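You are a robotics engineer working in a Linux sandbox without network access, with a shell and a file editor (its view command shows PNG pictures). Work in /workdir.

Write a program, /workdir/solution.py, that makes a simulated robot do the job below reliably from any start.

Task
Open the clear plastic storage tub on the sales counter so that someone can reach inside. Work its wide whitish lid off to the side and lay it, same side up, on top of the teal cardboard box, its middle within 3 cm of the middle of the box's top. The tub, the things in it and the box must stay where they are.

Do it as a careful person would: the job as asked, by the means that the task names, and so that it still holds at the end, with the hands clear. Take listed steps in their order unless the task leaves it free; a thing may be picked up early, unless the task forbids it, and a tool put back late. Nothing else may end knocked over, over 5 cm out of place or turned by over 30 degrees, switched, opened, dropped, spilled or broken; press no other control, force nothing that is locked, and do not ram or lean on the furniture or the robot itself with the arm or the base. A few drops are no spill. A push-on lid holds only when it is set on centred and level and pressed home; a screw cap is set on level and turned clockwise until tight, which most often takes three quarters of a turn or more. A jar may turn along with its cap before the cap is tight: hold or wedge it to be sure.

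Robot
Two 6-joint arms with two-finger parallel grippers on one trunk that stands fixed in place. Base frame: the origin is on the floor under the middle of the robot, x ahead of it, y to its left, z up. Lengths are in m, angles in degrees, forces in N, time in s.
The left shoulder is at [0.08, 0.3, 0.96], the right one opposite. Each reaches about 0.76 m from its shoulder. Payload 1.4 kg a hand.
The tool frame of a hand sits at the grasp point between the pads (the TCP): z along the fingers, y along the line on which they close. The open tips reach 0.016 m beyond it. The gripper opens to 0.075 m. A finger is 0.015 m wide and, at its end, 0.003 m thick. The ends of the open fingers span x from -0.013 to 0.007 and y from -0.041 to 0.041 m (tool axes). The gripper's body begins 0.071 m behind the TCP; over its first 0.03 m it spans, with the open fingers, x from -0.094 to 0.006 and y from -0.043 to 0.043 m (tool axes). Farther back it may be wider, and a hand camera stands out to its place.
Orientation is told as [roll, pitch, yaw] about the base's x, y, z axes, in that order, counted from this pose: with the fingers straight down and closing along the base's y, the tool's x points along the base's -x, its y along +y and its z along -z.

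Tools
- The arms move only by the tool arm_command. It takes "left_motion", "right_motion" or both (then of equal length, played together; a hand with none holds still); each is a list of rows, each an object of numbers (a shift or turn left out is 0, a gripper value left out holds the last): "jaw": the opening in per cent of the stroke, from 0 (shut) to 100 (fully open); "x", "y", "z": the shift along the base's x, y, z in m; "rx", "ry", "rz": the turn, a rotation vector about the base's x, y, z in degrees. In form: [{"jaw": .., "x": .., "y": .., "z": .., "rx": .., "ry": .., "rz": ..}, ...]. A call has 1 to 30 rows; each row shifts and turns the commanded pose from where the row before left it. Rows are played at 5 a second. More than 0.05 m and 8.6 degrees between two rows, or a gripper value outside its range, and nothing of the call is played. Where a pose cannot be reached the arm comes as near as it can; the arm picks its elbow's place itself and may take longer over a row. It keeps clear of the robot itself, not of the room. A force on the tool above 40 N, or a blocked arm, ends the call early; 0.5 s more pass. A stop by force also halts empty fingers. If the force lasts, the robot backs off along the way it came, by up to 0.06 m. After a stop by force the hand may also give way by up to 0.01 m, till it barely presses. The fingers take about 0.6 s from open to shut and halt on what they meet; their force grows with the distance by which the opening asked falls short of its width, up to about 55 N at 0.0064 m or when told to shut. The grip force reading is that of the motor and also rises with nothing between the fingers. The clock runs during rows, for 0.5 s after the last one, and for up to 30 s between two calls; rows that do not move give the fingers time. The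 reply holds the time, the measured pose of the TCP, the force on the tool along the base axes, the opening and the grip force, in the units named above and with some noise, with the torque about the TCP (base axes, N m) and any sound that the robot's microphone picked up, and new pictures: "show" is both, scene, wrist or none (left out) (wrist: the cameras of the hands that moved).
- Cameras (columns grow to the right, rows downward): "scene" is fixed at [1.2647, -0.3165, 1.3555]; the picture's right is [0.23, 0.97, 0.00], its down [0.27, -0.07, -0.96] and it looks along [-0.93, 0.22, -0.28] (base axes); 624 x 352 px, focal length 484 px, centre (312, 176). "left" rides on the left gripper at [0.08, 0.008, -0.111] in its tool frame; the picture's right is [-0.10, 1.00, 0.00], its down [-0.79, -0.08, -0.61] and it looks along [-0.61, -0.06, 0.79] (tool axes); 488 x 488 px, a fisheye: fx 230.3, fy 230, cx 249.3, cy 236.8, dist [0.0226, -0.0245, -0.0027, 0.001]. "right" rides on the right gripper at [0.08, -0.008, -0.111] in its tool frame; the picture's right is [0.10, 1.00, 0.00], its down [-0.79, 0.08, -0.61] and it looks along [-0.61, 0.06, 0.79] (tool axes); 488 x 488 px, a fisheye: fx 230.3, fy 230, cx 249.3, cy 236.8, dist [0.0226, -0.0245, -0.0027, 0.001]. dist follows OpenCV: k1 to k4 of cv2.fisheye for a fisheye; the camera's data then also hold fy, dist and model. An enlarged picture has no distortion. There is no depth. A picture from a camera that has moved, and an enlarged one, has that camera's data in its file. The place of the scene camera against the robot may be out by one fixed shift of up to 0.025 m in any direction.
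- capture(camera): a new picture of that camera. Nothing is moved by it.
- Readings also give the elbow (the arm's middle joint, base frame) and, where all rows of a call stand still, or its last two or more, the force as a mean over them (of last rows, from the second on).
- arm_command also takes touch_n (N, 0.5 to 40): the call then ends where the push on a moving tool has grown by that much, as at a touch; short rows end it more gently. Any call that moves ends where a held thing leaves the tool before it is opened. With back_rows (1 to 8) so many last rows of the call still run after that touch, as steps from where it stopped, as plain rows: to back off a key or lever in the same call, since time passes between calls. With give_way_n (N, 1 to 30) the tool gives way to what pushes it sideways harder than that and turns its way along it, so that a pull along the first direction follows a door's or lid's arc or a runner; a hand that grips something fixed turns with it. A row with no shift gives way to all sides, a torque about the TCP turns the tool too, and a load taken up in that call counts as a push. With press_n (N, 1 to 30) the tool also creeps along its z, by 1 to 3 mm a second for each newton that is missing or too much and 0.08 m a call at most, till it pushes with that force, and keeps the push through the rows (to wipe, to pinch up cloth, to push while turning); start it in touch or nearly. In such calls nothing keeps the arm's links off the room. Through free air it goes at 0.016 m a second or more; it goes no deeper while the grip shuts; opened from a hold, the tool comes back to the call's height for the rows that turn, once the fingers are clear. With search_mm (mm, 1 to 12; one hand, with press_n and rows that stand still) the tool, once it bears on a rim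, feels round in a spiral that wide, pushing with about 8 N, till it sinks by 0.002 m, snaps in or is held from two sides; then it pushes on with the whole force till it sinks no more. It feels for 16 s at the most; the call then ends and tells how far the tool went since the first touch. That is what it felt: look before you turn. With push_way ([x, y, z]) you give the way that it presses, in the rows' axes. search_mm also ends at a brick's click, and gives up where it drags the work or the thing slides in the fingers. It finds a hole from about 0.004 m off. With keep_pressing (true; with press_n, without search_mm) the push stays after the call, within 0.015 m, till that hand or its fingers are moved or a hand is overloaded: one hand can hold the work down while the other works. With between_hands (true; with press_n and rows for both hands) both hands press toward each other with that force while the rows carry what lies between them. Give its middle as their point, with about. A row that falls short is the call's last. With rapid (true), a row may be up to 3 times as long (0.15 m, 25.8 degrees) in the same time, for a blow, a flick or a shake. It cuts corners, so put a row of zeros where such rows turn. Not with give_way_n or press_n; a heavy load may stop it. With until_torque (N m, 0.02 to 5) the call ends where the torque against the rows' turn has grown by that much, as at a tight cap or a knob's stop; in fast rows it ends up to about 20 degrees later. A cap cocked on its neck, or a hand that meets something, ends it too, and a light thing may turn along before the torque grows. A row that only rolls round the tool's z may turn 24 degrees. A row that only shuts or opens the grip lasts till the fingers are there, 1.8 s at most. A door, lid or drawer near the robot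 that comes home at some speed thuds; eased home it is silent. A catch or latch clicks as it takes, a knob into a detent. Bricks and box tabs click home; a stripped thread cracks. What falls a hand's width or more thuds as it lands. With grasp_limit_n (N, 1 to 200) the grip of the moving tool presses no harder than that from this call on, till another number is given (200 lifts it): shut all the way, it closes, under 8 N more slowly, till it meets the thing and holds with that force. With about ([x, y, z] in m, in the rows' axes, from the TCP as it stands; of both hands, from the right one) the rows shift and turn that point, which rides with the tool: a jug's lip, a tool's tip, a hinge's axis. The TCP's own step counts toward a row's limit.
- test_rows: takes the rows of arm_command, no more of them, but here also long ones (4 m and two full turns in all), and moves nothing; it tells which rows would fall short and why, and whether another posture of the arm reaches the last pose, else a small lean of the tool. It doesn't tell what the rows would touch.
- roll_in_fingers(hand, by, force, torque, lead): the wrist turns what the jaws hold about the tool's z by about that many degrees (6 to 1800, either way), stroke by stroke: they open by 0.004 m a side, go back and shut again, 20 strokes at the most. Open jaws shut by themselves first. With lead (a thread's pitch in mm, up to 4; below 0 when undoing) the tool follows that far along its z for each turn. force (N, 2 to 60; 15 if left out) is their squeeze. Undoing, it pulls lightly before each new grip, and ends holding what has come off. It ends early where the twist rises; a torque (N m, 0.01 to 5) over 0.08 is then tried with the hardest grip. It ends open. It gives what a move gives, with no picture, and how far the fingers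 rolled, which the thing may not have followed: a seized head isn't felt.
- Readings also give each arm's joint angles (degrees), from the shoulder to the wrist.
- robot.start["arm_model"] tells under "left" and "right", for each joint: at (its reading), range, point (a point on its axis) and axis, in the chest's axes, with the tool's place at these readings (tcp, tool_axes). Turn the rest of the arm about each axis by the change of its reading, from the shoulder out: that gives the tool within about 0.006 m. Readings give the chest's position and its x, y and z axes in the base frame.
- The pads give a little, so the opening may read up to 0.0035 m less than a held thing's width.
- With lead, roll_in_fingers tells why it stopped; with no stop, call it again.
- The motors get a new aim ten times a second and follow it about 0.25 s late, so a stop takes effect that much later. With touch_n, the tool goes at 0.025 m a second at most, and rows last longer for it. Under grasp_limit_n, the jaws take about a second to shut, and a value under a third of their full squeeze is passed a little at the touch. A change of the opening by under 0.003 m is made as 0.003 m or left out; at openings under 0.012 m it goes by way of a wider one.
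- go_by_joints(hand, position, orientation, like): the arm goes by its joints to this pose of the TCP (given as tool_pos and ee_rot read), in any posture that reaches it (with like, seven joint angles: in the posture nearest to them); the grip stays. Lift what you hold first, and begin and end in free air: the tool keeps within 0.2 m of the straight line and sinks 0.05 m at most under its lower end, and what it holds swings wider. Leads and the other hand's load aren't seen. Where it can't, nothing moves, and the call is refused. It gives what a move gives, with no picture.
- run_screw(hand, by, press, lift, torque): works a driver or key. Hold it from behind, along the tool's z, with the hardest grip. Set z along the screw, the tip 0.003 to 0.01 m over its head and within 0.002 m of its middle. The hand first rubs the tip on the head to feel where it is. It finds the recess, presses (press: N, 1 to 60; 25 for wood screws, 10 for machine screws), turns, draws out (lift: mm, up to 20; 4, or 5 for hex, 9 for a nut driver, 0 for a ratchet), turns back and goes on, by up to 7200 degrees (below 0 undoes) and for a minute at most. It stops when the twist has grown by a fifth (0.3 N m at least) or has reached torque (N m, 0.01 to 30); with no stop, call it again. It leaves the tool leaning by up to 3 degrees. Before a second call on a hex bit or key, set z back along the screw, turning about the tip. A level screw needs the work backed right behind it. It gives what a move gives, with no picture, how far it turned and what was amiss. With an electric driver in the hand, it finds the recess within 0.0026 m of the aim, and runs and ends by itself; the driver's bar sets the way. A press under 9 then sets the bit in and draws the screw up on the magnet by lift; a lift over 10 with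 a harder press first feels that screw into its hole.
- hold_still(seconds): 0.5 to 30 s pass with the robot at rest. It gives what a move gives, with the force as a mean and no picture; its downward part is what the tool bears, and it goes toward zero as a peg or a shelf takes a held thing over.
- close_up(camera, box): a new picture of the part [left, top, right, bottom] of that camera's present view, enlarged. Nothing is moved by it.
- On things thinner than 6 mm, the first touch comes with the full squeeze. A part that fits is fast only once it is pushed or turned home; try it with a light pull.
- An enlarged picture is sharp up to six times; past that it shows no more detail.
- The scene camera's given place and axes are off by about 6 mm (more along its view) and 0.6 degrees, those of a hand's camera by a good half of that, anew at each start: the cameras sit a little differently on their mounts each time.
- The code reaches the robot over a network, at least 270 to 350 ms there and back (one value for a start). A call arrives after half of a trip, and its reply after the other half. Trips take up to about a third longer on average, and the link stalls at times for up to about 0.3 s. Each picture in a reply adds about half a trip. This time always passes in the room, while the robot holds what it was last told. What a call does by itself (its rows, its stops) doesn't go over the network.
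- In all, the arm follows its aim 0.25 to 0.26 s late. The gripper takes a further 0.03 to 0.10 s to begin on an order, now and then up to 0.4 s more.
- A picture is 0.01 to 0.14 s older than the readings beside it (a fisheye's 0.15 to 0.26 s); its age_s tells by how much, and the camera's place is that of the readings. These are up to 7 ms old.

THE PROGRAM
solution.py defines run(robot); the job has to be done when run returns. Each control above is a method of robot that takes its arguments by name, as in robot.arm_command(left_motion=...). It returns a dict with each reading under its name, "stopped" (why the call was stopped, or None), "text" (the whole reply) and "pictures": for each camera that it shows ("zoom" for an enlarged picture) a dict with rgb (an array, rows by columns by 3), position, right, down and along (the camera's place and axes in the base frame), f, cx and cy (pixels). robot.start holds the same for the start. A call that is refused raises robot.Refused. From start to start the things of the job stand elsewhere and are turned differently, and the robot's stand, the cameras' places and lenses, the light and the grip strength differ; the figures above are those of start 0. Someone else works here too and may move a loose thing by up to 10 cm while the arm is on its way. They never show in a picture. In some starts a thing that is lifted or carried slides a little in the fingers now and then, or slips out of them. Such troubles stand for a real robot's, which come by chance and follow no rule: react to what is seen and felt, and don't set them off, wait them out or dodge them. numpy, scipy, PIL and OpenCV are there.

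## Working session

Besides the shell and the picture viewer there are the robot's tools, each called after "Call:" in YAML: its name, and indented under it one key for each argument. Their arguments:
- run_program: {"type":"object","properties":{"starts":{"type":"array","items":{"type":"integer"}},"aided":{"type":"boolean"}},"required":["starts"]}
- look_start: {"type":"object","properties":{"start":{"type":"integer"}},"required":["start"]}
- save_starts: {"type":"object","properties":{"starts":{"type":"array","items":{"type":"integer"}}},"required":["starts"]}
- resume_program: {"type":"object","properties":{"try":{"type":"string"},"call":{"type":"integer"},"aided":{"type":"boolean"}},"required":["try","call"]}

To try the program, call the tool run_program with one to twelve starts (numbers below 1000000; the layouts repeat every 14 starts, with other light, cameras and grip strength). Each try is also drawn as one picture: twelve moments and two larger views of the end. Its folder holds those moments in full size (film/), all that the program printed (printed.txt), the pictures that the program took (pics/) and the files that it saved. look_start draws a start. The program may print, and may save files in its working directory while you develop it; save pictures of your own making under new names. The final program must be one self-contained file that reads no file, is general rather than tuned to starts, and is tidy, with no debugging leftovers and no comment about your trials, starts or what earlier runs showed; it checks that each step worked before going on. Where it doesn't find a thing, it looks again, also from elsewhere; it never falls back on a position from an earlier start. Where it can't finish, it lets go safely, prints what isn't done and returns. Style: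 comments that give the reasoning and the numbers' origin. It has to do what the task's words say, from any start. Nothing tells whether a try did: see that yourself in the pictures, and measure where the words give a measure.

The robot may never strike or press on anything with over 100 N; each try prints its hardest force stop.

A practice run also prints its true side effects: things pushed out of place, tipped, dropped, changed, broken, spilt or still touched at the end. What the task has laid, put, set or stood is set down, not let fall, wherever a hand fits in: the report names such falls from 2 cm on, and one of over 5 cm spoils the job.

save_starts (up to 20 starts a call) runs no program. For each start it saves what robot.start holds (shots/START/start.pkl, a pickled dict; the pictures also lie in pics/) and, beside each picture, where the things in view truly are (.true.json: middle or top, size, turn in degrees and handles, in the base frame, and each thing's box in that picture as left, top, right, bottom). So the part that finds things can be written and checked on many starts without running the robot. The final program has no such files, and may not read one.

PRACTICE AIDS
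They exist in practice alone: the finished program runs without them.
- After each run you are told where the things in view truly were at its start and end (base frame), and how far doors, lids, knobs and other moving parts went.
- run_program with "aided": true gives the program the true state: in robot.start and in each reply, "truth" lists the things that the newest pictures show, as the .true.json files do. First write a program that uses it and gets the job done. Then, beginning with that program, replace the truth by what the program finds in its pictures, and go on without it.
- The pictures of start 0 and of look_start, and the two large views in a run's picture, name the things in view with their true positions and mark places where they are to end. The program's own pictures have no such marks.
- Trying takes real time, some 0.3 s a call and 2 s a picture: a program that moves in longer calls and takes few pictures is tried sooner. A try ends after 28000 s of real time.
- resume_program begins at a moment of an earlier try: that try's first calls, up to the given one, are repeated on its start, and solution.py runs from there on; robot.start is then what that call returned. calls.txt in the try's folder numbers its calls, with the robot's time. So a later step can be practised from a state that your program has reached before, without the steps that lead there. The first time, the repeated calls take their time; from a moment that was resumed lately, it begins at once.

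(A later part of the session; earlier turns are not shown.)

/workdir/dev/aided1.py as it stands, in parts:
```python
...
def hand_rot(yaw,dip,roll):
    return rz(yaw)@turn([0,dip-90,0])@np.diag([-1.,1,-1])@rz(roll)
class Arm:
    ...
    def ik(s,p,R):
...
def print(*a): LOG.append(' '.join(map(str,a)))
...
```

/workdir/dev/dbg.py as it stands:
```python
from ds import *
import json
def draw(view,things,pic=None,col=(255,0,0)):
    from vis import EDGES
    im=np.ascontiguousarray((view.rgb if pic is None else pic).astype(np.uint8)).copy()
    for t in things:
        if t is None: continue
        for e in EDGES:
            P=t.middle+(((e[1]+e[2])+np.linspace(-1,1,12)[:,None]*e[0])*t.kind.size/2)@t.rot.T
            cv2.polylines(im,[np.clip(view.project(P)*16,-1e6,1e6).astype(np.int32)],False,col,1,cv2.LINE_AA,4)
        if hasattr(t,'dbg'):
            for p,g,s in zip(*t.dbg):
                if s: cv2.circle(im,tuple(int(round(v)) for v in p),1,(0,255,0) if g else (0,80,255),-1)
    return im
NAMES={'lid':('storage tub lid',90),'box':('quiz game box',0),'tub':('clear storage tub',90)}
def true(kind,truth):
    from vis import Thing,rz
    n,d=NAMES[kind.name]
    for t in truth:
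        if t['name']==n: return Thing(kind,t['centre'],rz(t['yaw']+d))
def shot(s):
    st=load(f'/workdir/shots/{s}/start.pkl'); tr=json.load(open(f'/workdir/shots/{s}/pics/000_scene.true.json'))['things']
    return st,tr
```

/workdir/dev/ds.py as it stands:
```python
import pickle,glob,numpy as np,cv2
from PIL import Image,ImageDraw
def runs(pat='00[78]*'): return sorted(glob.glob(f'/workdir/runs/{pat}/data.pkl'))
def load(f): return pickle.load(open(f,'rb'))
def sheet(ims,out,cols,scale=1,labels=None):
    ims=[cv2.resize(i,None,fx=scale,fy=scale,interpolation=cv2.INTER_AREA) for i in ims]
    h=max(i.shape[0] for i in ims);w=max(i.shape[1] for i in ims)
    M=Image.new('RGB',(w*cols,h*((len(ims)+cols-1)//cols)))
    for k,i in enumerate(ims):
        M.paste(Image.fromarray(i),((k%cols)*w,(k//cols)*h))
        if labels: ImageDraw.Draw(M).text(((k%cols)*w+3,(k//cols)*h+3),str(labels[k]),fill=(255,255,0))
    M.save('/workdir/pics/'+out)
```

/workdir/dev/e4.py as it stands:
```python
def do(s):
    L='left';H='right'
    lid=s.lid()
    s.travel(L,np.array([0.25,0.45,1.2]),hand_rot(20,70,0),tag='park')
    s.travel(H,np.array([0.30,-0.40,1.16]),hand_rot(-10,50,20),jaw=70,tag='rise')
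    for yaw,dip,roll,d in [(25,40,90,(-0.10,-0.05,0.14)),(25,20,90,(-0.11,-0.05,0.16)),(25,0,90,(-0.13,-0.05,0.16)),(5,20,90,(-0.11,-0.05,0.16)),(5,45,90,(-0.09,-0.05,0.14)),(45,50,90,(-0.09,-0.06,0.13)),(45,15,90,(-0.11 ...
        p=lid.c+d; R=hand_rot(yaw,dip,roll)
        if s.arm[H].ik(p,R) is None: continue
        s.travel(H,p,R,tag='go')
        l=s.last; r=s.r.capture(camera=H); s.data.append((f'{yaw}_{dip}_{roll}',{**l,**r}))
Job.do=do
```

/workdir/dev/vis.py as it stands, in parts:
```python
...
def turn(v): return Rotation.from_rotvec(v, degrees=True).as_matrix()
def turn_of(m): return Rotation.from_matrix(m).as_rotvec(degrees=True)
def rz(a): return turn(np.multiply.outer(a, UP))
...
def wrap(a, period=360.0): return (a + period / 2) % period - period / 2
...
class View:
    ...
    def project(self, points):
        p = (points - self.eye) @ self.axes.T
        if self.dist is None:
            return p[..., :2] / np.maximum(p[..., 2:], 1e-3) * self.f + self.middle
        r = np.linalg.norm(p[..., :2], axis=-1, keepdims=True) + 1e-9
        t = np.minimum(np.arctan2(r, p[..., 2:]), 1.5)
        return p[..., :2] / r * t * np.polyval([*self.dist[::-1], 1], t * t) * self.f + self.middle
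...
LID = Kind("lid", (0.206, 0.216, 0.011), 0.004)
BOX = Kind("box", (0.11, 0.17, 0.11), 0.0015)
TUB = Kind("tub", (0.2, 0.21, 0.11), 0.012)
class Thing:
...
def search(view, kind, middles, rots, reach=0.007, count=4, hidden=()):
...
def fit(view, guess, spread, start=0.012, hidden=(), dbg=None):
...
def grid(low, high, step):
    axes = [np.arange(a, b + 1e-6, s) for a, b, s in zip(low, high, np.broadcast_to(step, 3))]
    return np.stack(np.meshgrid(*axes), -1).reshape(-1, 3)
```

Call:
run_program:
  starts: [4,9,13,7,6,11]
  aided: true

```text
start 4: the program crashed; ended at 0 s after 0 calls; force stops 0; side effects: none; picture: runs/013_start4/film.png
truly, at the start (base frame, m): storage tub lid middle [0.6, 0.15, 1.035], turned -90.0 degrees; quiz game box middle [0.597, -0.272, 0.975], turned -139.0 degrees; calculator middle [0.5, 0.38, 0.93], turned -85.0 degrees; clear storage tub middle [0.6, 0.15, 0.975], turned -90.0 degrees; bandana middle [0.531, -0.691, 0.92], its own corners [[0.386, -0.544, 0.921], [0.383, -0.825, 0.921], [0.667, -0.833, 0.921], [0.67, -0.551, 0.921]], 100% lying open; till cash drawer middle [0.395, 0.7, 0.956], slid to 0.0 (shut 0.0, open 0.3)
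truly, at the end (base frame, m): storage tub lid middle [0.6, 0.15, 1.035], turned -90.0 degrees; quiz game box middle [0.597, -0.272, 0.975], turned -139.0 degrees; calculator middle [0.5, 0.38, 0.93], turned -85.0 degrees; clear storage tub middle [0.6, 0.15, 0.975], turned -90.0 degrees; bandana middle [0.531, -0.691, 0.92], its own corners [[0.386, -0.544, 0.921], [0.383, -0.825, 0.921], [0.667, -0.833, 0.921], [0.67, -0.551, 0.921]], 100% lying open; till cash drawer middle [0.395, 0.7, 0.956], slid to 0.0 (shut 0.0, open 0.3)
truly, parts that move: till cash drawer slides from 0 (shut) to 300 (open) mm: 0 at the start, 0 to 0 on the way, 0 at the end
Traceback (most recent call last):
  File "solution.py", line 212, in run
    try: j.do()
         ~~~~^^
  File "solution.py", line 219, in do
    s.travel(L,np.array([0.25,0.45,1.2]),hand_rot(20,70,0),tag='park')
    ~~~~~~~~^^^^^^^^^^^^^^^^^^^^^^^^^^^^^^^^^^^^^^^^^^^^^^^^^^^^^^^^^^
  File "solution.py", line 123, in travel
    P=[a.fk(q0+(q1-q0)*t)[:2] for t in np.linspace(0,1,n)]
                ~~^~~
TypeError: unsupported operand type(s) for -: 'NoneType' and 'float'

During handling of the above exception, another exception occurred:

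Traceback (most recent call last):
  File "solution.py", line 215, in run
    import builtins; builtins.print([l[:150] for l in LOG if '!!' in l],LOG[-1])
                                                                        ~~~^^^^
IndexError: list index out of range

start 9: the program crashed; ended at 0 s after 0 calls; force stops 0; side effects: none; picture: runs/013_start9/film.png
truly, at the start (base frame, m): storage tub lid middle [0.55, 0.15, 1.035], turned -90.0 degrees; quiz game box middle [0.537, -0.113, 0.975], turned 43.0 degrees; calculator middle [0.45, 0.366, 0.93], turned -85.0 degrees; clear storage tub middle [0.55, 0.15, 0.975], turned -90.0 degrees; bandana middle [0.481, -0.691, 0.92], its own corners [[0.336, -0.544, 0.921], [0.333, -0.825, 0.921], [0.617, -0.833, 0.921], [0.62, -0.551, 0.921]], 100% lying open; till cash drawer middle [0.345, 0.7, 0.956], slid to 0.0 (shut 0.0, open 0.3)
truly, at the end (base frame, m): storage tub lid middle [0.55, 0.15, 1.035], turned -90.0 degrees; quiz game box middle [0.537, -0.113, 0.975], turned 43.0 degrees; calculator middle [0.45, 0.366, 0.93], turned -85.0 degrees; clear storage tub middle [0.55, 0.15, 0.975], turned -90.0 degrees; bandana middle [0.481, -0.691, 0.92], its own corners [[0.336, -0.544, 0.921], [0.333, -0.825, 0.921], [0.617, -0.833, 0.921], [0.62, -0.551, 0.921]], 100% lying open; till cash drawer middle [0.345, 0.7, 0.956], slid to 0.0 (shut 0.0, open 0.3)
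truly, parts that move: till cash drawer slides from 0 (shut) to 300 (open) mm: 0 at the start, 0 to 0 on the way, 0 at the end
Traceback (most recent call last):
  File "solution.py", line 212, in run
    try: j.do()
         ~~~~^^
  File "solution.py", line 219, in do
    s.travel(L,np.array([0.25,0.45,1.2]),hand_rot(20,70,0),tag='park')
    ~~~~~~~~^^^^^^^^^^^^^^^^^^^^^^^^^^^^^^^^^^^^^^^^^^^^^^^^^^^^^^^^^^
  File "solution.py", line 123, in travel
    P=[a.fk(q0+(q1-q0)*t)[:2] for t in np.linspace(0,1,n)]
                ~~^~~
TypeError: unsupported operand type(s) for -: 'NoneType' and 'float'

During handling of the above exception, another exception occurred:

Traceback (most recent call last):
  File "solution.py", line 215, in run
    import builtins; builtins.print([l[:150] for l in LOG if '!!' in l],LOG[-1])
                                                                        ~~~^^^^
IndexError: list index out of range

start 13: the program crashed; ended at 0 s after 0 calls; force stops 0; side effects: none; picture: runs/013_start13/film.png
truly, at the start (base frame, m): storage tub lid middle [0.55, 0.2, 1.035], turned -90.0 degrees; quiz game box middle [0.608, -0.109, 0.975], turned 83.0 degrees; calculator middle [0.386, 0.46, 0.93], turned -85.0 degrees; clear storage tub middle [0.55, 0.2, 0.975], turned -90.0 degrees; bandana middle [0.481, -0.641, 0.92], its own corners [[0.336, -0.494, 0.921], [0.333, -0.775, 0.921], [0.617, -0.783, 0.921], [0.62, -0.501, 0.921]], 100% lying open
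truly, at the end (base frame, m): storage tub lid middle [0.55, 0.2, 1.035], turned -90.0 degrees; quiz game box middle [0.608, -0.109, 0.975], turned 83.0 degrees; calculator middle [0.386, 0.46, 0.93], turned -85.0 degrees; clear storage tub middle [0.55, 0.2, 0.975], turned -90.0 degrees; bandana middle [0.481, -0.641, 0.92], its own corners [[0.336, -0.494, 0.921], [0.333, -0.775, 0.921], [0.617, -0.783, 0.921], [0.62, -0.501, 0.921]], 100% lying open
Traceback (most recent call last):
  File "solution.py", line 212, in run
    try: j.do()
         ~~~~^^
  File "solution.py", line 219, in do
    s.travel(L,np.array([0.25,0.45,1.2]),hand_rot(20,70,0),tag='park')
    ~~~~~~~~^^^^^^^^^^^^^^^^^^^^^^^^^^^^^^^^^^^^^^^^^^^^^^^^^^^^^^^^^^
  File "solution.py", line 123, in travel
    P=[a.fk(q0+(q1-q0)*t)[:2] for t in np.linspace(0,1,n)]
                ~~^~~
TypeError: unsupported operand type(s) for -: 'NoneType' and 'float'

During handling of the above exception, another exception occurred:

Traceback (most recent call last):
  File "solution.py", line 215, in run
    import builtins; builtins.print([l[:150] for l in LOG if '!!' in l],LOG[-1])
                                                                        ~~~^^^^
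IndexError: list index out of range

start 7: the program crashed; ended at 0 s after 0 calls; force stops 0; side effects: none; picture: runs/013_start7/film.png
truly, at the start (base frame, m): storage tub lid middle [0.6, 0.15, 1.035], turned -90.0 degrees; quiz game box middle [0.517, -0.097, 0.975], turned 114.0 degrees; calculator middle [0.457, 0.41, 0.93], turned -85.0 degrees; till cash key middle [0.347, 0.581, 1.074], slid to -0.0 (shut 0.0, open 0.002); till void key middle [0.416, 0.581, 1.096], slid to -0.0 (shut 0.0, open 0.002); clear storage tub middle [0.6, 0.15, 0.975], turned -90.0 degrees; bandana middle [0.531, -0.691, 0.92], its own corners [[0.386, -0.544, 0.921], [0.383, -0.825, 0.921], [0.667, -0.833, 0.921], [0.67, -0.551, 0.921]], 100% lying open; till cash drawer middle [0.395, 0.7, 0.956], slid to 0.0 (shut 0.0, open 0.3)
truly, at the end (base frame, m): storage tub lid middle [0.6, 0.15, 1.035], turned -90.0 degrees; quiz game box middle [0.517, -0.097, 0.975], turned 114.0 degrees; calculator middle [0.457, 0.41, 0.93], turned -85.0 degrees; till cash key middle [0.347, 0.581, 1.074], slid to -0.0 (shut 0.0, open 0.002); till void key middle [0.416, 0.581, 1.096], slid to -0.0 (shut 0.0, open 0.002); clear storage tub middle [0.6, 0.15, 0.975], turned -90.0 degrees; bandana middle [0.531, -0.691, 0.92], its own corners [[0.386, -0.544, 0.921], [0.383, -0.825, 0.921], [0.667, -0.833, 0.921], [0.67, -0.551, 0.921]], 100% lying open; till cash drawer middle [0.395, 0.7, 0.956], slid to 0.0 (shut 0.0, open 0.3)
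truly, parts that move: till cash key slides from 0 (shut) to 2 (open) mm: -0 at the start, -0 to -0 on the way, -0 at the end; till void key slides from 0 (shut) to 2 (open) mm: -0 at the start, -0 to -0 on the way, -0 at the end; till cash drawer slides from 0 (shut) to 300 (open) mm: 0 at the start, 0 to 0 on the way, 0 at the end
Traceback (most recent call last):
  File "solution.py", line 212, in run
    try: j.do()
         ~~~~^^
  File "solution.py", line 219, in do
    s.travel(L,np.array([0.25,0.45,1.2]),hand_rot(20,70,0),tag='park')
    ~~~~~~~~^^^^^^^^^^^^^^^^^^^^^^^^^^^^^^^^^^^^^^^^^^^^^^^^^^^^^^^^^^
  File "solution.py", line 123, in travel
    P=[a.fk(q0+(q1-q0)*t)[:2] for t in np.linspace(0,1,n)]
                ~~^~~
TypeError: unsupported operand type(s) for -: 'NoneType' and 'float'

During handling of the above exception, another exception occurred:

Traceback (most recent call last):
  File "solution.py", line 215, in run
    import builtins; builtins.print([l[:150] for l in LOG if '!!' in l],LOG[-1])
                                                                        ~~~^^^^
IndexError: list index out of range

start 6: the program crashed; ended at 0 s after 0 calls; force stops 0; side effects: none; picture: runs/013_start6/film.png
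truly, at the start (base frame, m): storage tub lid middle [0.55, 0.25, 1.035], turned -90.0 degrees; quiz game box middle [0.609, -0.239, 0.975], turned 34.0 degrees; calculator middle [0.45, 0.439, 0.93], turned -85.0 degrees; clear storage tub middle [0.55, 0.25, 0.975], turned -90.0 degrees; bandana middle [0.481, -0.591, 0.92], its own corners [[0.336, -0.444, 0.921], [0.333, -0.725, 0.921], [0.617, -0.733, 0.921], [0.62, -0.451, 0.921]], 100% lying open
truly, at the end (base frame, m): storage tub lid middle [0.55, 0.25, 1.035], turned -90.0 degrees; quiz game box middle [0.609, -0.239, 0.975], turned 34.0 degrees; calculator middle [0.45, 0.439, 0.93], turned -85.0 degrees; clear storage tub middle [0.55, 0.25, 0.975], turned -90.0 degrees; bandana middle [0.481, -0.591, 0.92], its own corners [[0.336, -0.444, 0.921], [0.333, -0.725, 0.921], [0.617, -0.733, 0.921], [0.62, -0.451, 0.921]], 100% lying open
Traceback (most recent call last):
  File "solution.py", line 212, in run
    try: j.do()
         ~~~~^^
  File "solution.py", line 219, in do
    s.travel(L,np.array([0.25,0.45,1.2]),hand_rot(20,70,0),tag='park')
    ~~~~~~~~^^^^^^^^^^^^^^^^^^^^^^^^^^^^^^^^^^^^^^^^^^^^^^^^^^^^^^^^^^
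  File "solution.py", line 123, in travel
    P=[a.fk(q0+(q1-q0)*t)[:2] for t in np.linspace(0,1,n)]
                ~~^~~
TypeError: unsupported operand type(s) for -: 'NoneType' and 'float'

During handling of the above exception, another exception occurred:

Traceback (most recent call last):
  File "solution.py", line 215, in run
    import builtins; builtins.print([l[:150] for l in LOG if '!!' in l],LOG[-1])
                                                                        ~~~^^^^
IndexError: list index out of range

start 11: the program crashed; ended at 0 s after 0 calls; force stops 0; side effects: none; picture: runs/013_start11/film.png
truly, at the start (base frame, m): storage tub lid middle [0.55, 0.15, 1.035], turned -90.0 degrees; quiz game box middle [0.445, -0.103, 0.975], turned -93.0 degrees; calculator middle [0.39, 0.41, 0.93], turned -85.0 degrees; clear storage tub middle [0.55, 0.15, 0.975], turned -90.0 degrees; bandana middle [0.481, -0.691, 0.92], its own corners [[0.336, -0.544, 0.921], [0.333, -0.825, 0.921], [0.617, -0.833, 0.921], [0.62, -0.551, 0.921]], 100% lying open; till cash drawer middle [0.345, 0.7, 0.956], slid to 0.0 (shut 0.0, open 0.3)
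truly, at the end (base frame, m): storage tub lid middle [0.55, 0.15, 1.035], turned -90.0 degrees; quiz game box middle [0.445, -0.103, 0.975], turned -93.0 degrees; calculator middle [0.39, 0.41, 0.93], turned -85.0 degrees; clear storage tub middle [0.55, 0.15, 0.975], turned -90.0 degrees; bandana middle [0.481, -0.691, 0.92], its own corners [[0.336, -0.544, 0.921], [0.333, -0.825, 0.921], [0.617, -0.833, 0.921], [0.62, -0.551, 0.921]], 100% lying open; till cash drawer middle [0.345, 0.7, 0.956], slid to 0.0 (shut 0.0, open 0.3)
truly, parts that move: till cash drawer slides from 0 (shut) to 300 (open) mm: 0 at the start, 0 to 0 on the way, 0 at the end
Traceback (most recent call last):
  File "solution.py", line 212, in run
    try: j.do()
         ~~~~^^
  File "solution.py", line 219, in do
    s.travel(L,np.array([0.25,0.45,1.2]),hand_rot(20,70,0),tag='park')
    ~~~~~~~~^^^^^^^^^^^^^^^^^^^^^^^^^^^^^^^^^^^^^^^^^^^^^^^^^^^^^^^^^^
  File "solution.py", line 123, in travel
    P=[a.fk(q0+(q1-q0)*t)[:2] for t in np.linspace(0,1,n)]
                ~~^~~
TypeError: unsupported operand type(s) for -: 'NoneType' and 'float'

During handling of the above exception, another exception occurred:

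Traceback (most recent call last):
  File "solution.py", line 215, in run
    import builtins; builtins.print([l[:150] for l in LOG if '!!' in l],LOG[-1])
                                                                        ~~~^^^^
IndexError: list index out of range
```

```bash
cd /workdir && sed -i "/tag='park'/d" dev/e4.py && cat dev/aided1.py dev/e4.py > solution.py && python3 - <<'E'
import sys; sys.path.insert(0,'dev')
from solution import *
import builtins
for s in (4,9,13,7):
    st=pickle.load(open(f'shots/{s}/start.pkl','rb')); a=Arm(st,'right')
    builtins.print(a.ik(np.array([0.30,-0.40,1.16]),hand_rot(-10,50,20)), st['left_tool_pos'], st['right_tool_pos'])
builtins.print(a.rng, a.pt, a.ax, a.at)
E
```

```text
[-31.9161 -15.3459  80.3829  77.0608  76.1135   2.8675] [0.3072, 0.2998, 1.0327] [0.2368, -0.463, 1.0346]
[-31.9003 -15.326   80.3291  77.087   76.1285   2.8872] [0.3057, 0.2976, 1.0336] [0.2372, -0.4628, 1.0346]
[-31.9346 -15.3484  80.3859  77.0555  76.1087   2.8598] [0.3055, 0.3021, 1.0332] [0.238, -0.4618, 1.0343]
[-31.8598 -15.356   80.4108  77.0222  76.1547   2.9193] [0.3064, 0.3017, 1.0329] [0.2373, -0.4619, 1.0339]
[[-145.  170.]
 [ -85.  115.]
 [   5.  172.]
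 [ -85.   85.]
 [   5.  175.]
 [-115.  115.]] [[ 0.0599 -0.3002  0.9191]
 [ 0.076  -0.312   0.96  ]
 [ 0.0813 -0.3159  1.2239]
 [ 0.2807 -0.4619  1.2743]
 [ 0.3128 -0.4854  1.2004]
 [ 0.281  -0.4622  1.165 ]] [[ 0.      0.      1.    ]
 [ 0.591   0.8067  0.    ]
 [ 0.591   0.8067  0.    ]
 [ 0.591   0.8067  0.    ]
 [-0.8067  0.591  -0.0032]
 [ 0.0028 -0.0016 -1.    ]] [-36.23   1.42  90.82  87.57  89.98 -35.85]
```

Call:
run_program:
  starts: [4,9,13,7]
  aided: true

```text
start 4: the program ran to its end; ended at 19 s after 13 calls; force stops 0; side effects: none; picture: runs/014_start4/film.png
truly, at the start (base frame, m): storage tub lid middle [0.6, 0.15, 1.035], turned -90.0 degrees; quiz game box middle [0.597, -0.272, 0.975], turned -139.0 degrees; calculator middle [0.5, 0.38, 0.93], turned -85.0 degrees; clear storage tub middle [0.6, 0.15, 0.975], turned -90.0 degrees; bandana middle [0.531, -0.691, 0.92], its own corners [[0.386, -0.544, 0.921], [0.383, -0.825, 0.921], [0.667, -0.833, 0.921], [0.67, -0.551, 0.921]], 100% lying open; till cash drawer middle [0.395, 0.7, 0.956], slid to 0.0 (shut 0.0, open 0.3)
truly, at the end (base frame, m): storage tub lid middle [0.6, 0.15, 1.035], turned -90.0 degrees; quiz game box middle [0.597, -0.272, 0.975], turned -139.0 degrees; calculator middle [0.5, 0.38, 0.93], turned -85.0 degrees; clear storage tub middle [0.6, 0.15, 0.975], turned -90.0 degrees; till cash drawer middle [0.395, 0.7, 0.956], slid to 0.0 (shut 0.0, open 0.3)
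truly, parts that move: till cash drawer slides from 0 (shut) to 300 (open) mm: 0 at the start, 0 to 0 on the way, 0 at the end
[] go       t18.6 r [0.436, 0.0822, 1.1483] [88.6, -0.8, -64.6] F [4.9, 3.1, 1.3] gap 0.0529 0.1 lid [0.6, 0.15, 1.035] -90.0 0 | box [0.597, -0.272, 0.975] -139.0 0 | tub [0.6, 0.15, 0.975] -90.0 0

start 9: the program ran to its end; ended at 24 s after 17 calls; force stops 0; side effects: none; picture: runs/014_start9/film.png
truly, at the start (base frame, m): storage tub lid middle [0.55, 0.15, 1.035], turned -90.0 degrees; quiz game box middle [0.537, -0.113, 0.975], turned 43.0 degrees; calculator middle [0.45, 0.366, 0.93], turned -85.0 degrees; clear storage tub middle [0.55, 0.15, 0.975], turned -90.0 degrees; bandana middle [0.481, -0.691, 0.92], its own corners [[0.336, -0.544, 0.921], [0.333, -0.825, 0.921], [0.617, -0.833, 0.921], [0.62, -0.551, 0.921]], 100% lying open; till cash drawer middle [0.345, 0.7, 0.956], slid to 0.0 (shut 0.0, open 0.3)
truly, at the end (base frame, m): storage tub lid middle [0.55, 0.15, 1.035], turned -90.0 degrees; quiz game box middle [0.537, -0.113, 0.975], turned 43.0 degrees; calculator middle [0.45, 0.366, 0.93], turned -85.0 degrees; clear storage tub middle [0.55, 0.15, 0.975], turned -90.0 degrees; till cash drawer middle [0.345, 0.7, 0.956], slid to 0.0 (shut 0.0, open 0.3)
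truly, parts that move: till cash drawer slides from 0 (shut) to 300 (open) mm: 0 at the start, 0 to 0 on the way, 0 at the end; till cash key slides from 0 (shut) to 2 (open) mm: -0 at the start, -0 to -0 on the way, -0 at the end
[] go       t23.6 r [0.3808, 0.0795, 1.1569] [90.0, 0.3, -65.6] F [3.8, 5.1, 2.1] gap 0.053 0.1 lid [0.55, 0.15, 1.035] -90.0 0 | box [0.537, -0.113, 0.975] 43.0 0 | tub [0.55, 0.15, 0.975] -90.0 0

start 13: the program ran to its end; ended at 16 s after 11 calls; force stops 0; side effects: none; picture: runs/014_start13/film.png
truly, at the start (base frame, m): storage tub lid middle [0.55, 0.2, 1.035], turned -90.0 degrees; quiz game box middle [0.608, -0.109, 0.975], turned 83.0 degrees; calculator middle [0.386, 0.46, 0.93], turned -85.0 degrees; clear storage tub middle [0.55, 0.2, 0.975], turned -90.0 degrees; bandana middle [0.481, -0.641, 0.92], its own corners [[0.336, -0.494, 0.921], [0.333, -0.775, 0.921], [0.617, -0.783, 0.921], [0.62, -0.501, 0.921]], 100% lying open
truly, at the end (base frame, m): storage tub lid middle [0.55, 0.2, 1.035], turned -90.0 degrees; quiz game box middle [0.608, -0.109, 0.975], turned 83.0 degrees; calculator middle [0.386, 0.46, 0.93], turned -85.0 degrees; clear storage tub middle [0.55, 0.2, 0.975], turned -90.0 degrees
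[] go       t15.8 r [0.3841, 0.1324, 1.1478] [89.0, -1.2, -64.7] F [3.8, 6.3, 2.5] gap 0.0529 0.1 lid [0.55, 0.2, 1.035] -90.0 0 | box [0.608, -0.109, 0.975] 83.0 0 | tub [0.55, 0.2, 0.975] -90.0 0

start 7: the program ran to its end; ended at 19 s after 13 calls; force stops 0; side effects: none; picture: runs/014_start7/film.png
truly, at the start (base frame, m): storage tub lid middle [0.6, 0.15, 1.035], turned -90.0 degrees; quiz game box middle [0.517, -0.097, 0.975], turned 114.0 degrees; calculator middle [0.457, 0.41, 0.93], turned -85.0 degrees; till cash key middle [0.347, 0.581, 1.074], slid to -0.0 (shut 0.0, open 0.002); till void key middle [0.416, 0.581, 1.096], slid to -0.0 (shut 0.0, open 0.002); clear storage tub middle [0.6, 0.15, 0.975], turned -90.0 degrees; bandana middle [0.531, -0.691, 0.92], its own corners [[0.386, -0.544, 0.921], [0.383, -0.825, 0.921], [0.667, -0.833, 0.921], [0.67, -0.551, 0.921]], 100% lying open; till cash drawer middle [0.395, 0.7, 0.956], slid to 0.0 (shut 0.0, open 0.3)
truly, at the end (base frame, m): storage tub lid middle [0.6, 0.15, 1.035], turned -90.0 degrees; quiz game box middle [0.517, -0.097, 0.975], turned 114.0 degrees; calculator middle [0.457, 0.41, 0.93], turned -85.0 degrees; clear storage tub middle [0.6, 0.15, 0.975], turned -90.0 degrees; till cash key middle [0.347, 0.581, 1.074], slid to -0.0 (shut 0.0, open 0.002); till void key middle [0.416, 0.581, 1.096], slid to -0.0 (shut 0.0, open 0.002); till cash drawer middle [0.395, 0.7, 0.956], slid to 0.0 (shut 0.0, open 0.3)
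truly, parts that move: till cash key slides from 0 (shut) to 2 (open) mm: -0 at the start, -0 to -0 on the way, -0 at the end; till void key slides from 0 (shut) to 2 (open) mm: -0 at the start, -0 to -0 on the way, -0 at the end; till cash drawer slides from 0 (shut) to 300 (open) mm: 0 at the start, 0 to 0 on the way, 0 at the end
[] go       t18.6 r [0.4335, 0.084, 1.1484] [88.7, -1.3, -65.1] F [4.7, 5.0, 0.3] gap 0.053 0.0 lid [0.6, 0.15, 1.035] -90.0 0 | box [0.517, -0.097, 0.975] 114.0 0 | tub [0.6, 0.15, 0.975] -90.0 0
```

```bash
cd /workdir/dev && cat > t9.py <<'E'
from vis import *
from dbg import *
import time,sys
np.set_printoptions(precision=1,suppress=True,linewidth=200)
rng=np.random.default_rng(0)
def near(v,T,spread,hidden=()):
    m=T.middle+rng.uniform(-.02,.02,3)
    G=grid(m-0.05,m+0.05,0.01)
    tilts=[(0,0,0),(4,0,0),(-4,0,0),(0,4,0),(0,-4,0)]
    c=search(v,T.kind,G,[turn(t)@r for t in tilts for r in rz(T.yaw+rng.uniform(-1,1)+np.array([-5,0,5.]))],0.007,5,hidden)
    f=[fit(v,fit(v,g,spread,hidden=hidden),spread,hidden=hidden) for g in c]
    return max(f,key=lambda t:t.score) if f else Thing(T.kind,[0,0,0],np.eye(3))
ims=[];lab=[]
for f in runs('014*'):
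    print(f)
    for tag,r in load(f)[1:]:
        h='right'
        v=View(r['pictures'][h]); T=true(LID,r['truth'])
        l=near(v,T,[.05,.05,.05,5,5,5])
        E=T.rot@l.rot.T; tcp=np.array(r[h+'_tool_pos'])
        truetcp=T.middle+E@(tcp-l.middle)
        print(f' {tag:9s} {(truetcp-tcp)*1000} rot{turn_of(E)} {l.score:.2f} sd{l.sd[:3]*1000} q',np.array(r['right_joint angles']))
        ims.append(draw(v,[l])); lab.append(tag)
sheet(ims[:20],'a.png',5,0.8,lab)
E
python3 t9.py
```

```text
/workdir/runs/014_start13/data.pkl
 25_20_90  [ -5.6   5.9 -12.8] rot[-5.3  0.4  0.7] 0.90 sd[0.9 0.5 0.4] q [ 53.2  22.    0.   63.8  26.4 117.3  99.7]
 25_0_90   [ -2.3   4.3 -17.8] rot[-4.5 -0.1 -0.3] 0.83 sd[1.  0.5 0.4] q [ 56.2  15.4   0.   93.3 -18.4 121.3  90.7]
 45_15_90  [ -3.3   1.4 -14.3] rot[-3.6  0.2  0.3] 1.00 sd[0.7 0.2 0.5] q [43.  14.4  0.  80.6 10.1 88.5 89.5]
 25_25_60  [ -2.5  -2.7 -14. ] rot[-3.8  0.3  0.7] 0.89 sd[1.4 0.3 0.5] q [ 53.3  20.2   0.   60.7  35.7 114.7  72.7]
 25_0_90   [ -0.4   2.9 -16.7] rot[-4.4 -0.  -0.2] 0.98 sd[0.8 0.3 0.2] q [ 59.1   8.3   0.  111.1 -28.2 123.8  89.5]
/workdir/runs/014_start4/data.pkl
 25_20_90  [  1.2  -0.9 -15.3] rot[-3.4  1.3  3.1] 0.99 sd[0.5 0.3 0.3] q [ 44.   21.5   0.   63.4  25.7 108.8  96.1]
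 25_0_90   [  5.8   1.3 -15.9] rot[-4.1  0.4  2.5] 0.95 sd[0.5 0.3 0.3] q [ 46.1  13.9   0.   95.3 -18.5 111.2  90.3]
 5_20_90   [  4.5   0.3 -16.2] rot[-3.6  2.   3.1] 0.91 sd[0.6 0.4 0.3] q [ 51.   25.3   0.   57.9  33.7 132.7 109. ]
 45_15_90  [  0.4  -1.4 -13.1] rot[-2.8  1.   3.3] 0.85 sd[0.8 0.3 0.6] q [33.4 17.1  0.  77.5 11.4 79.1 87.3]
 25_25_60  [  1.9  -3.8 -13.8] rot[-3.3  1.9  3.2] 0.95 sd[0.7 0.3 0.4] q [ 43.7  18.4   0.   64.3  32.3 106.4  67.6]
 25_0_90   [  6.9   0.9 -16.1] rot[-4.4  0.5  2.8] 1.00 sd[0.8 0.3 0.3] q [ 48.    6.1   0.  113.3 -27.9 112.5  89.7]
/workdir/runs/014_start7/data.pkl
 25_20_90  [-2.4  3.5 -0.1] rot[-1.7 -1.3  0.5] 1.00 sd[0.6 0.3 0.4] q [ 44.1  20.9   0.   64.6  25.5 108.7  96.6]
 25_0_90   [-3.2  1.6  0.2] rot[-1.7 -1.5 -0.3] 1.00 sd[0.6 0.3 0.3] q [ 46.1  13.6   0.   95.9 -18.8 111.3  90.4]
 5_20_90   [-1.8  2.2 -0.1] rot[-1.6 -0.7  0.4] 0.99 sd[0.7 0.4 0.4] q [ 51.   25.4   0.   57.7  33.  132.4 108.5]
 45_15_90  [-2.1  3.7  0.1] rot[-1.5 -1.7  0.3] 1.00 sd[0.8 0.2 0.5] q [33.5 17.1  0.  77.4 11.8 79.7 87.1]
 25_25_60  [-1.6  2.4  0.8] rot[-1.6 -1.4  0.5] 1.00 sd[0.8 0.3 0.4] q [ 43.2  18.5   0.   64.3  32.1 105.7  67.8]
 25_0_90   [-3.4  1.   0.2] rot[-1.8 -1.5 -0.3] 1.00 sd[0.8 0.3 0.3] q [ 48.6   6.1   0.  113.1 -27.9 113.8  89.2]
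/workdir/runs/014_start9/data.pkl
 25_40_90  [ -4.7   4.9 -13.1] rot[-8.  -2.8  3.1] 0.93 sd[0.6 0.4 0.4] q [ 46.3  35.6   0.   27.7  68.  107.  103.8]
 25_20_90  [ -3.5   7.  -16.9] rot[-8.5 -2.7  0.8] 0.96 sd[0.5 0.3 0.3] q [ 48.7  13.8   0.   76.4  22.2 112.2  99.3]
 25_0_90   [ -1.3   8.1 -17.2] rot[-8.2 -2.3 -1.5] 0.94 sd[0.6 0.3 0.3] q [ 51.8   5.6   0.  104.9 -20.1 116.6  90. ]
 5_20_90   [ -6.8   5.6 -13.5] rot[-9.1 -1.5  0.7] 0.99 sd[0.7 0.4 0.4] q [ 56.7  18.1   0.   67.   33.9 137.9 112.4]
 45_15_90  [ -0.3  10.7 -17. ] rot[-7.3 -3.6  0.5] 0.97 sd[0.7 0.2 0.5] q [37.7  8.   0.  87.8 10.5 83.4 88.2]
 45_45_30  [ 4.   6.6 -9.5] rot[-6.7 -3.9  3.8] 0.95 sd[1.3 1.3 0.8] q [39.  27.2  0.  36.4 70.6 84.9 25.7]
 25_25_60  [ -1.9   4.2 -13.3] rot[-8.5 -3.   1.6] 0.96 sd[0.6 0.3 0.3] q [ 48.8  12.6   0.   73.6  31.9 110.9  70. ]
 25_0_90   [ -0.1   5.4 -16.8] rot[-8.4 -2.2 -1.3] 1.00 sd[0.8 0.4 0.3] q [ 55.3  -1.7   0.  120.9 -29.3 120.9  90.2]
```

View /workdir/pics/a.png

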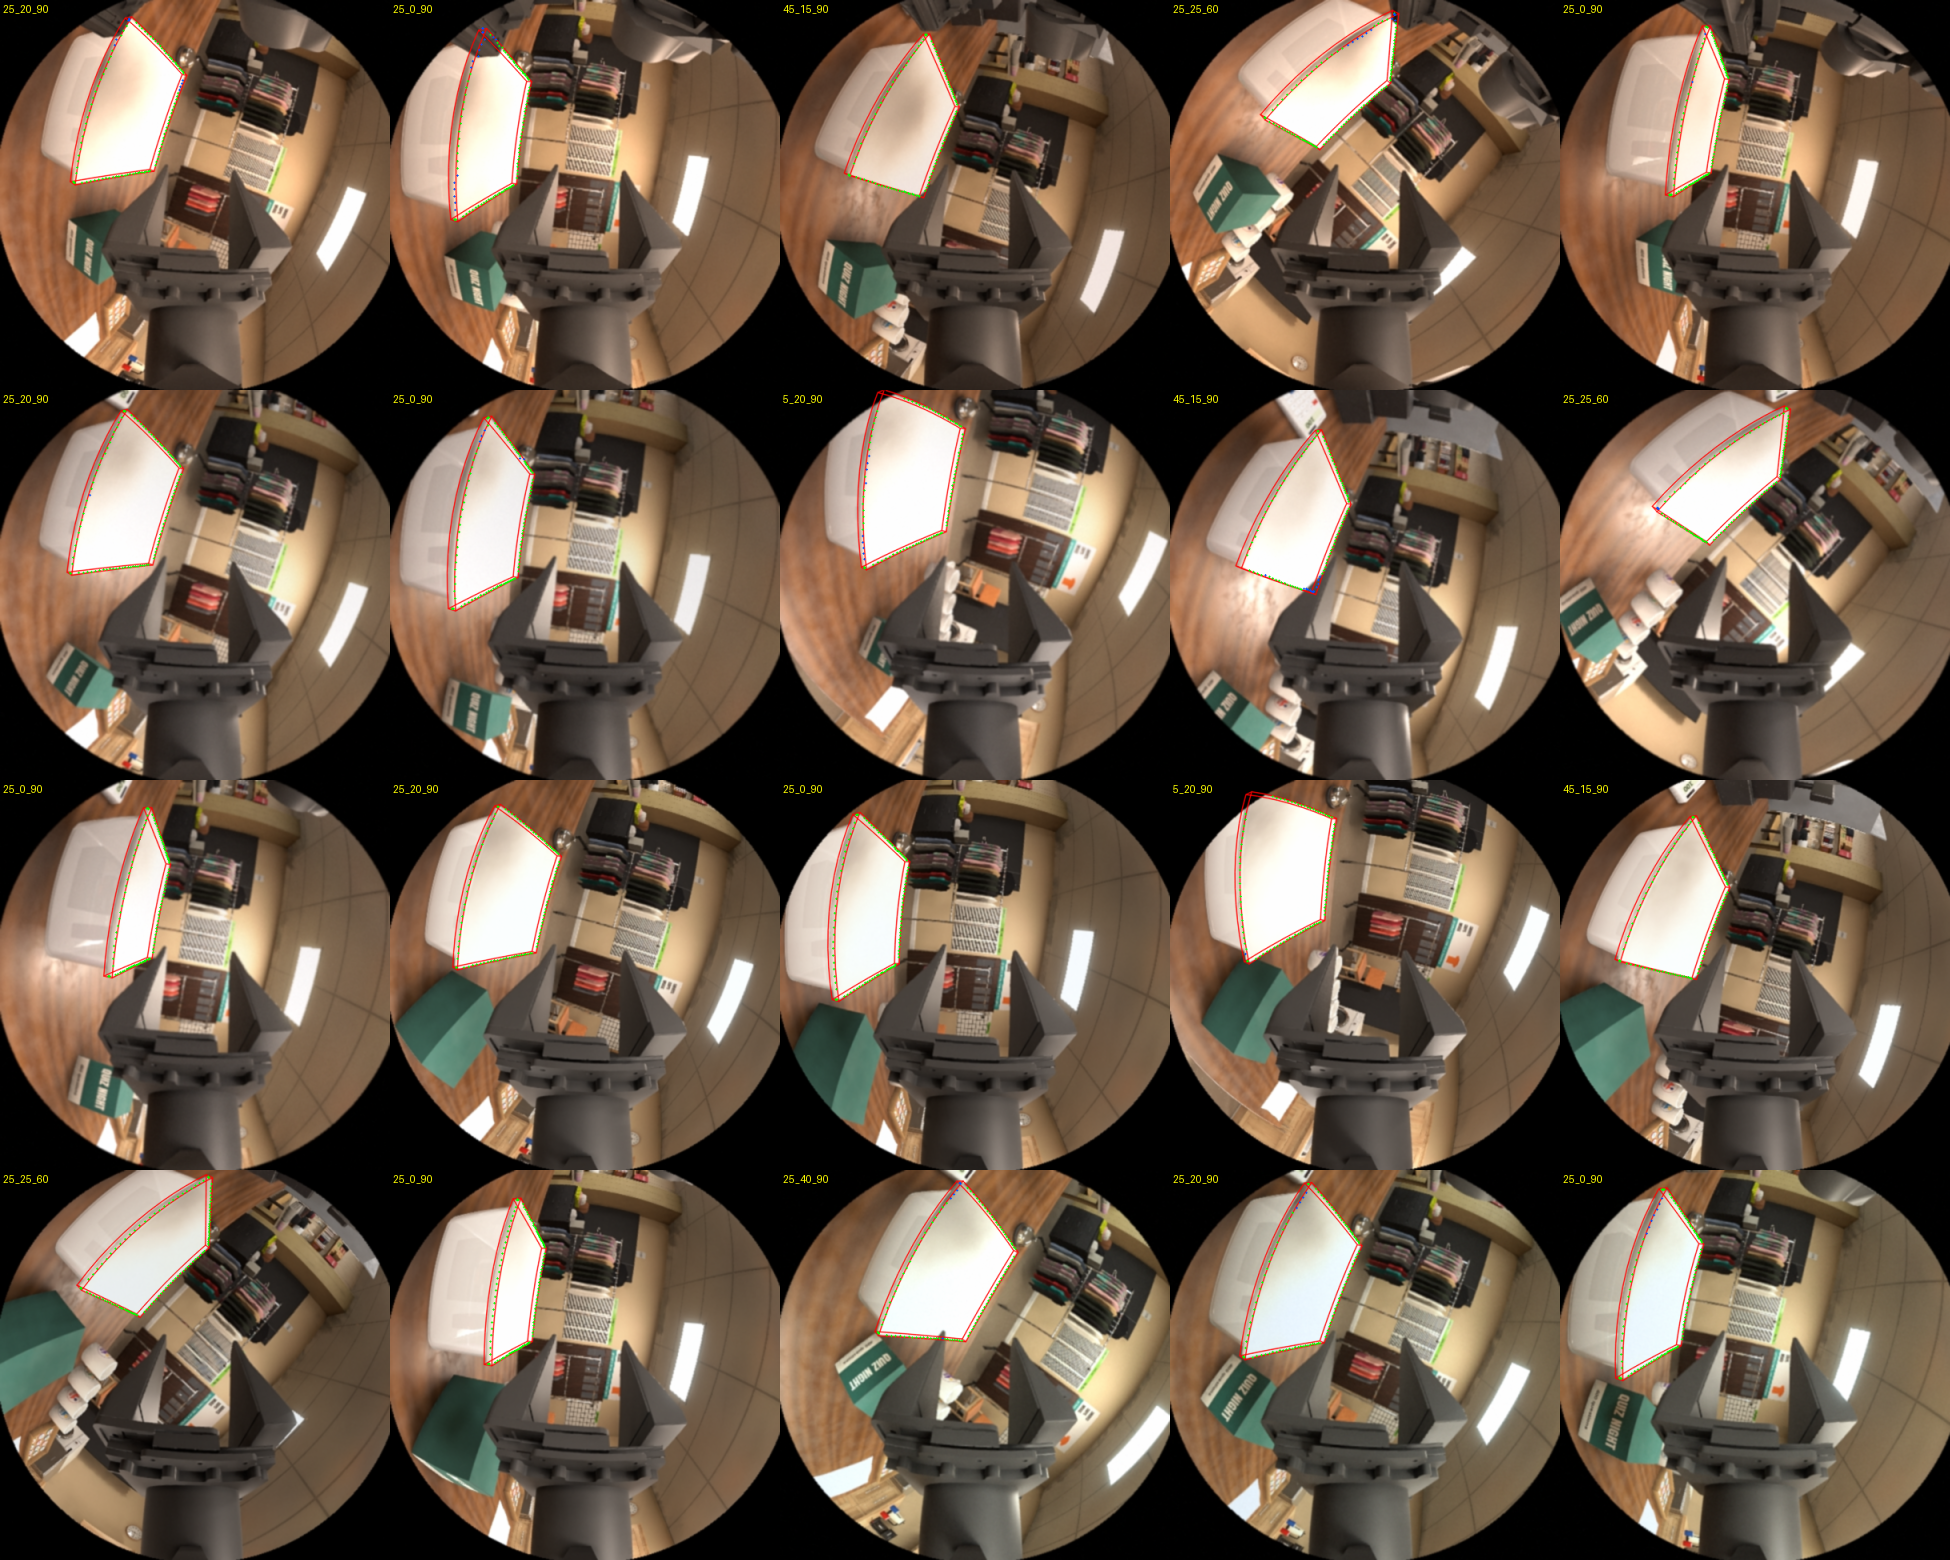

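```bash
cd /workdir/dev && cat > t10.py <<'E'
from vis import *
from dbg import *
import time,sys
np.set_printoptions(precision=0,suppress=True,linewidth=200)
rng=np.random.default_rng(0)
def near(v,T,spread,hidden=(),dz=0.03,r=0.04):
    m=T.middle
    G=grid(m-[r,r,dz],m+[r,r,dz],0.01)
    c=search(v,T.kind,G,rz(T.yaw+np.array([-8,0,8.])),0.007,4,hidden)
    f=[fit(v,fit(v,g,spread,hidden=hidden),spread,hidden=hidden) for g in c]
    b=max(f,key=lambda t:t.score) if f else Thing(T.kind,[0,0,0],np.eye(3))
    return b,c
ims=[];lab=[]
for f in runs():
    for tag,r in load(f):
      if tag==sys.argv[1]:
        v=View(r['pictures']['scene']); sp=[.05,.05,.05,.5,.5,5]
        l,_=near(v,true(LID,r['truth']),sp); e=l.middle-true(LID,r['truth']).middle
        b,_=near(v,true(BOX,r['truth']),sp,[l])
        T=true(TUB,r['truth']); T.middle+=e
        t,c=near(v,T,[.05,.05,.002,.3,.3,5],[l,b],0,0.1)
        print(f[14:26],(t.middle-T.middle)*1000,f'{wrap(t.yaw-T.yaw,180):.1f} {t.score:.2f}',[f'{g.score:.2f}' for g in c],(c[0].middle-T.middle)*1000)
        uv=v.project(t.middle).astype(int); im=draw(v,[t]); im=cv2.copyMakeBorder(im,200,200,200,200,0)
        ims.append(im[uv[1]+110:uv[1]+290,uv[0]+80:uv[0]+320]); lab.append(f[14:26])
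sheet(ims[:12],'a.png',4,2,lab)
E
python3 t10.py start; python3 t10.py rhover
```

```text
007_start0/d [ 7. -5.  0.] -0.8 0.74 ['0.74', '0.43', '0.39', '0.37'] [ 0. -0.  0.]
007_start7/d [-1.  1. -0.] 1.6 0.72 ['0.57', '0.47', '0.29', '0.26'] [-10.   0.   0.]
008_start1/d [ 2. -4. -0.] 3.0 0.73 ['0.83', '0.43', '0.37', '0.34'] [ 0. -0.  0.]
008_start10/ [5. 3. 1.] 0.4 0.86 ['0.90', '0.42', '0.36', '0.33'] [0. 0. 0.]
008_start11/ [ 3.  5. -0.] 5.6 0.56 ['0.43', '0.42', '0.31', '0.27'] [-10.   0.   0.]
008_start12/ [-10.  -7.   0.] 6.9 0.54 ['0.35', '0.34', '0.30', '0.24'] [-30. -10.   0.]
008_start13/ [ 4.  0. -0.] 0.1 0.73 ['0.79', '0.47', '0.40', '0.37'] [10. -0.  0.]
008_start2/d [ 6. -4. -0.] 0.5 0.68 ['0.60', '0.39', '0.34', '0.30'] [10.  0.  0.]
008_start3/d [ 1.  2. -1.] 2.3 0.72 ['0.62', '0.50', '0.34', '0.30'] [-10.  -0.   0.]
008_start4/d [ 1.  4. -0.] 1.8 0.70 ['0.48', '0.34', '0.30', '0.29'] [-10. -10.   0.]
008_start5/d [ 1. -3. -0.] 1.8 0.81 ['0.75', '0.46', '0.45', '0.35'] [ 0. -0.  0.]
008_start6/d [-4.  6. -1.] -1.4 0.85 ['0.97', '0.46', '0.42', '0.37'] [0. 0. 0.]
008_start8/d [-7.  5. -2.] 1.1 0.85 ['1.00', '0.41', '0.35', '0.35'] [-10.  10.   0.]
008_start9/d [-80.  57.   0.] 0.2 0.50 ['0.41', '0.41', '0.35', '0.30'] [-20. -20.   0.]
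007_start0/d [ 5. -5.  0.] -0.7 0.77 ['0.73', '0.46', '0.40', '0.30'] [ 0. -0.  0.]
007_start7/d [-1.  0. -0.] 1.4 0.69 ['0.52', '0.37', '0.24', '0.22'] [-10.   0.   0.]
008_start1/d [ 3. -1. -0.] 4.6 0.76 ['0.84', '0.43', '0.37', '0.34'] [ 0. -0.  0.]
008_start10/ [ 2. -2.  0.] 0.5 0.71 ['0.92', '0.40', '0.33', '0.32'] [0. 0. 0.]
008_start11/ [-47. -37.   0.] 1.4 0.61 ['0.43', '0.34', '0.33', '0.29'] [-10.   0.   0.]
008_start12/ [-4.  1. -1.] 1.0 0.64 ['0.46', '0.33', '0.31', '0.31'] [-30. -10.   0.]
008_start13/ [ 3.  1. -0.] 0.1 0.73 ['0.77', '0.48', '0.43', '0.40'] [10. -0.  0.]
008_start3/d [-111.  -95.    0.] -0.1 0.79 ['0.58', '0.44', '0.43', '0.34'] [-10.  -0.   0.]
008_start4/d [ 0.  2. -0.] 3.1 0.62 ['0.64', '0.42', '0.35', '0.27'] [-10. -10.   0.]
008_start6/d [-3.  6. -1.] -1.4 0.86 ['0.98', '0.42', '0.41', '0.34'] [0. 0. 0.]
008_start8/d [-7.  4. -2.] 1.1 0.85 ['1.00', '0.39', '0.29', '0.27'] [-10.  10.   0.]
008_start9/d [-126.  -59.    0.] 0.3 0.88 ['0.48', '0.46', '0.39', '0.35'] [-20. -20.   0.]
```

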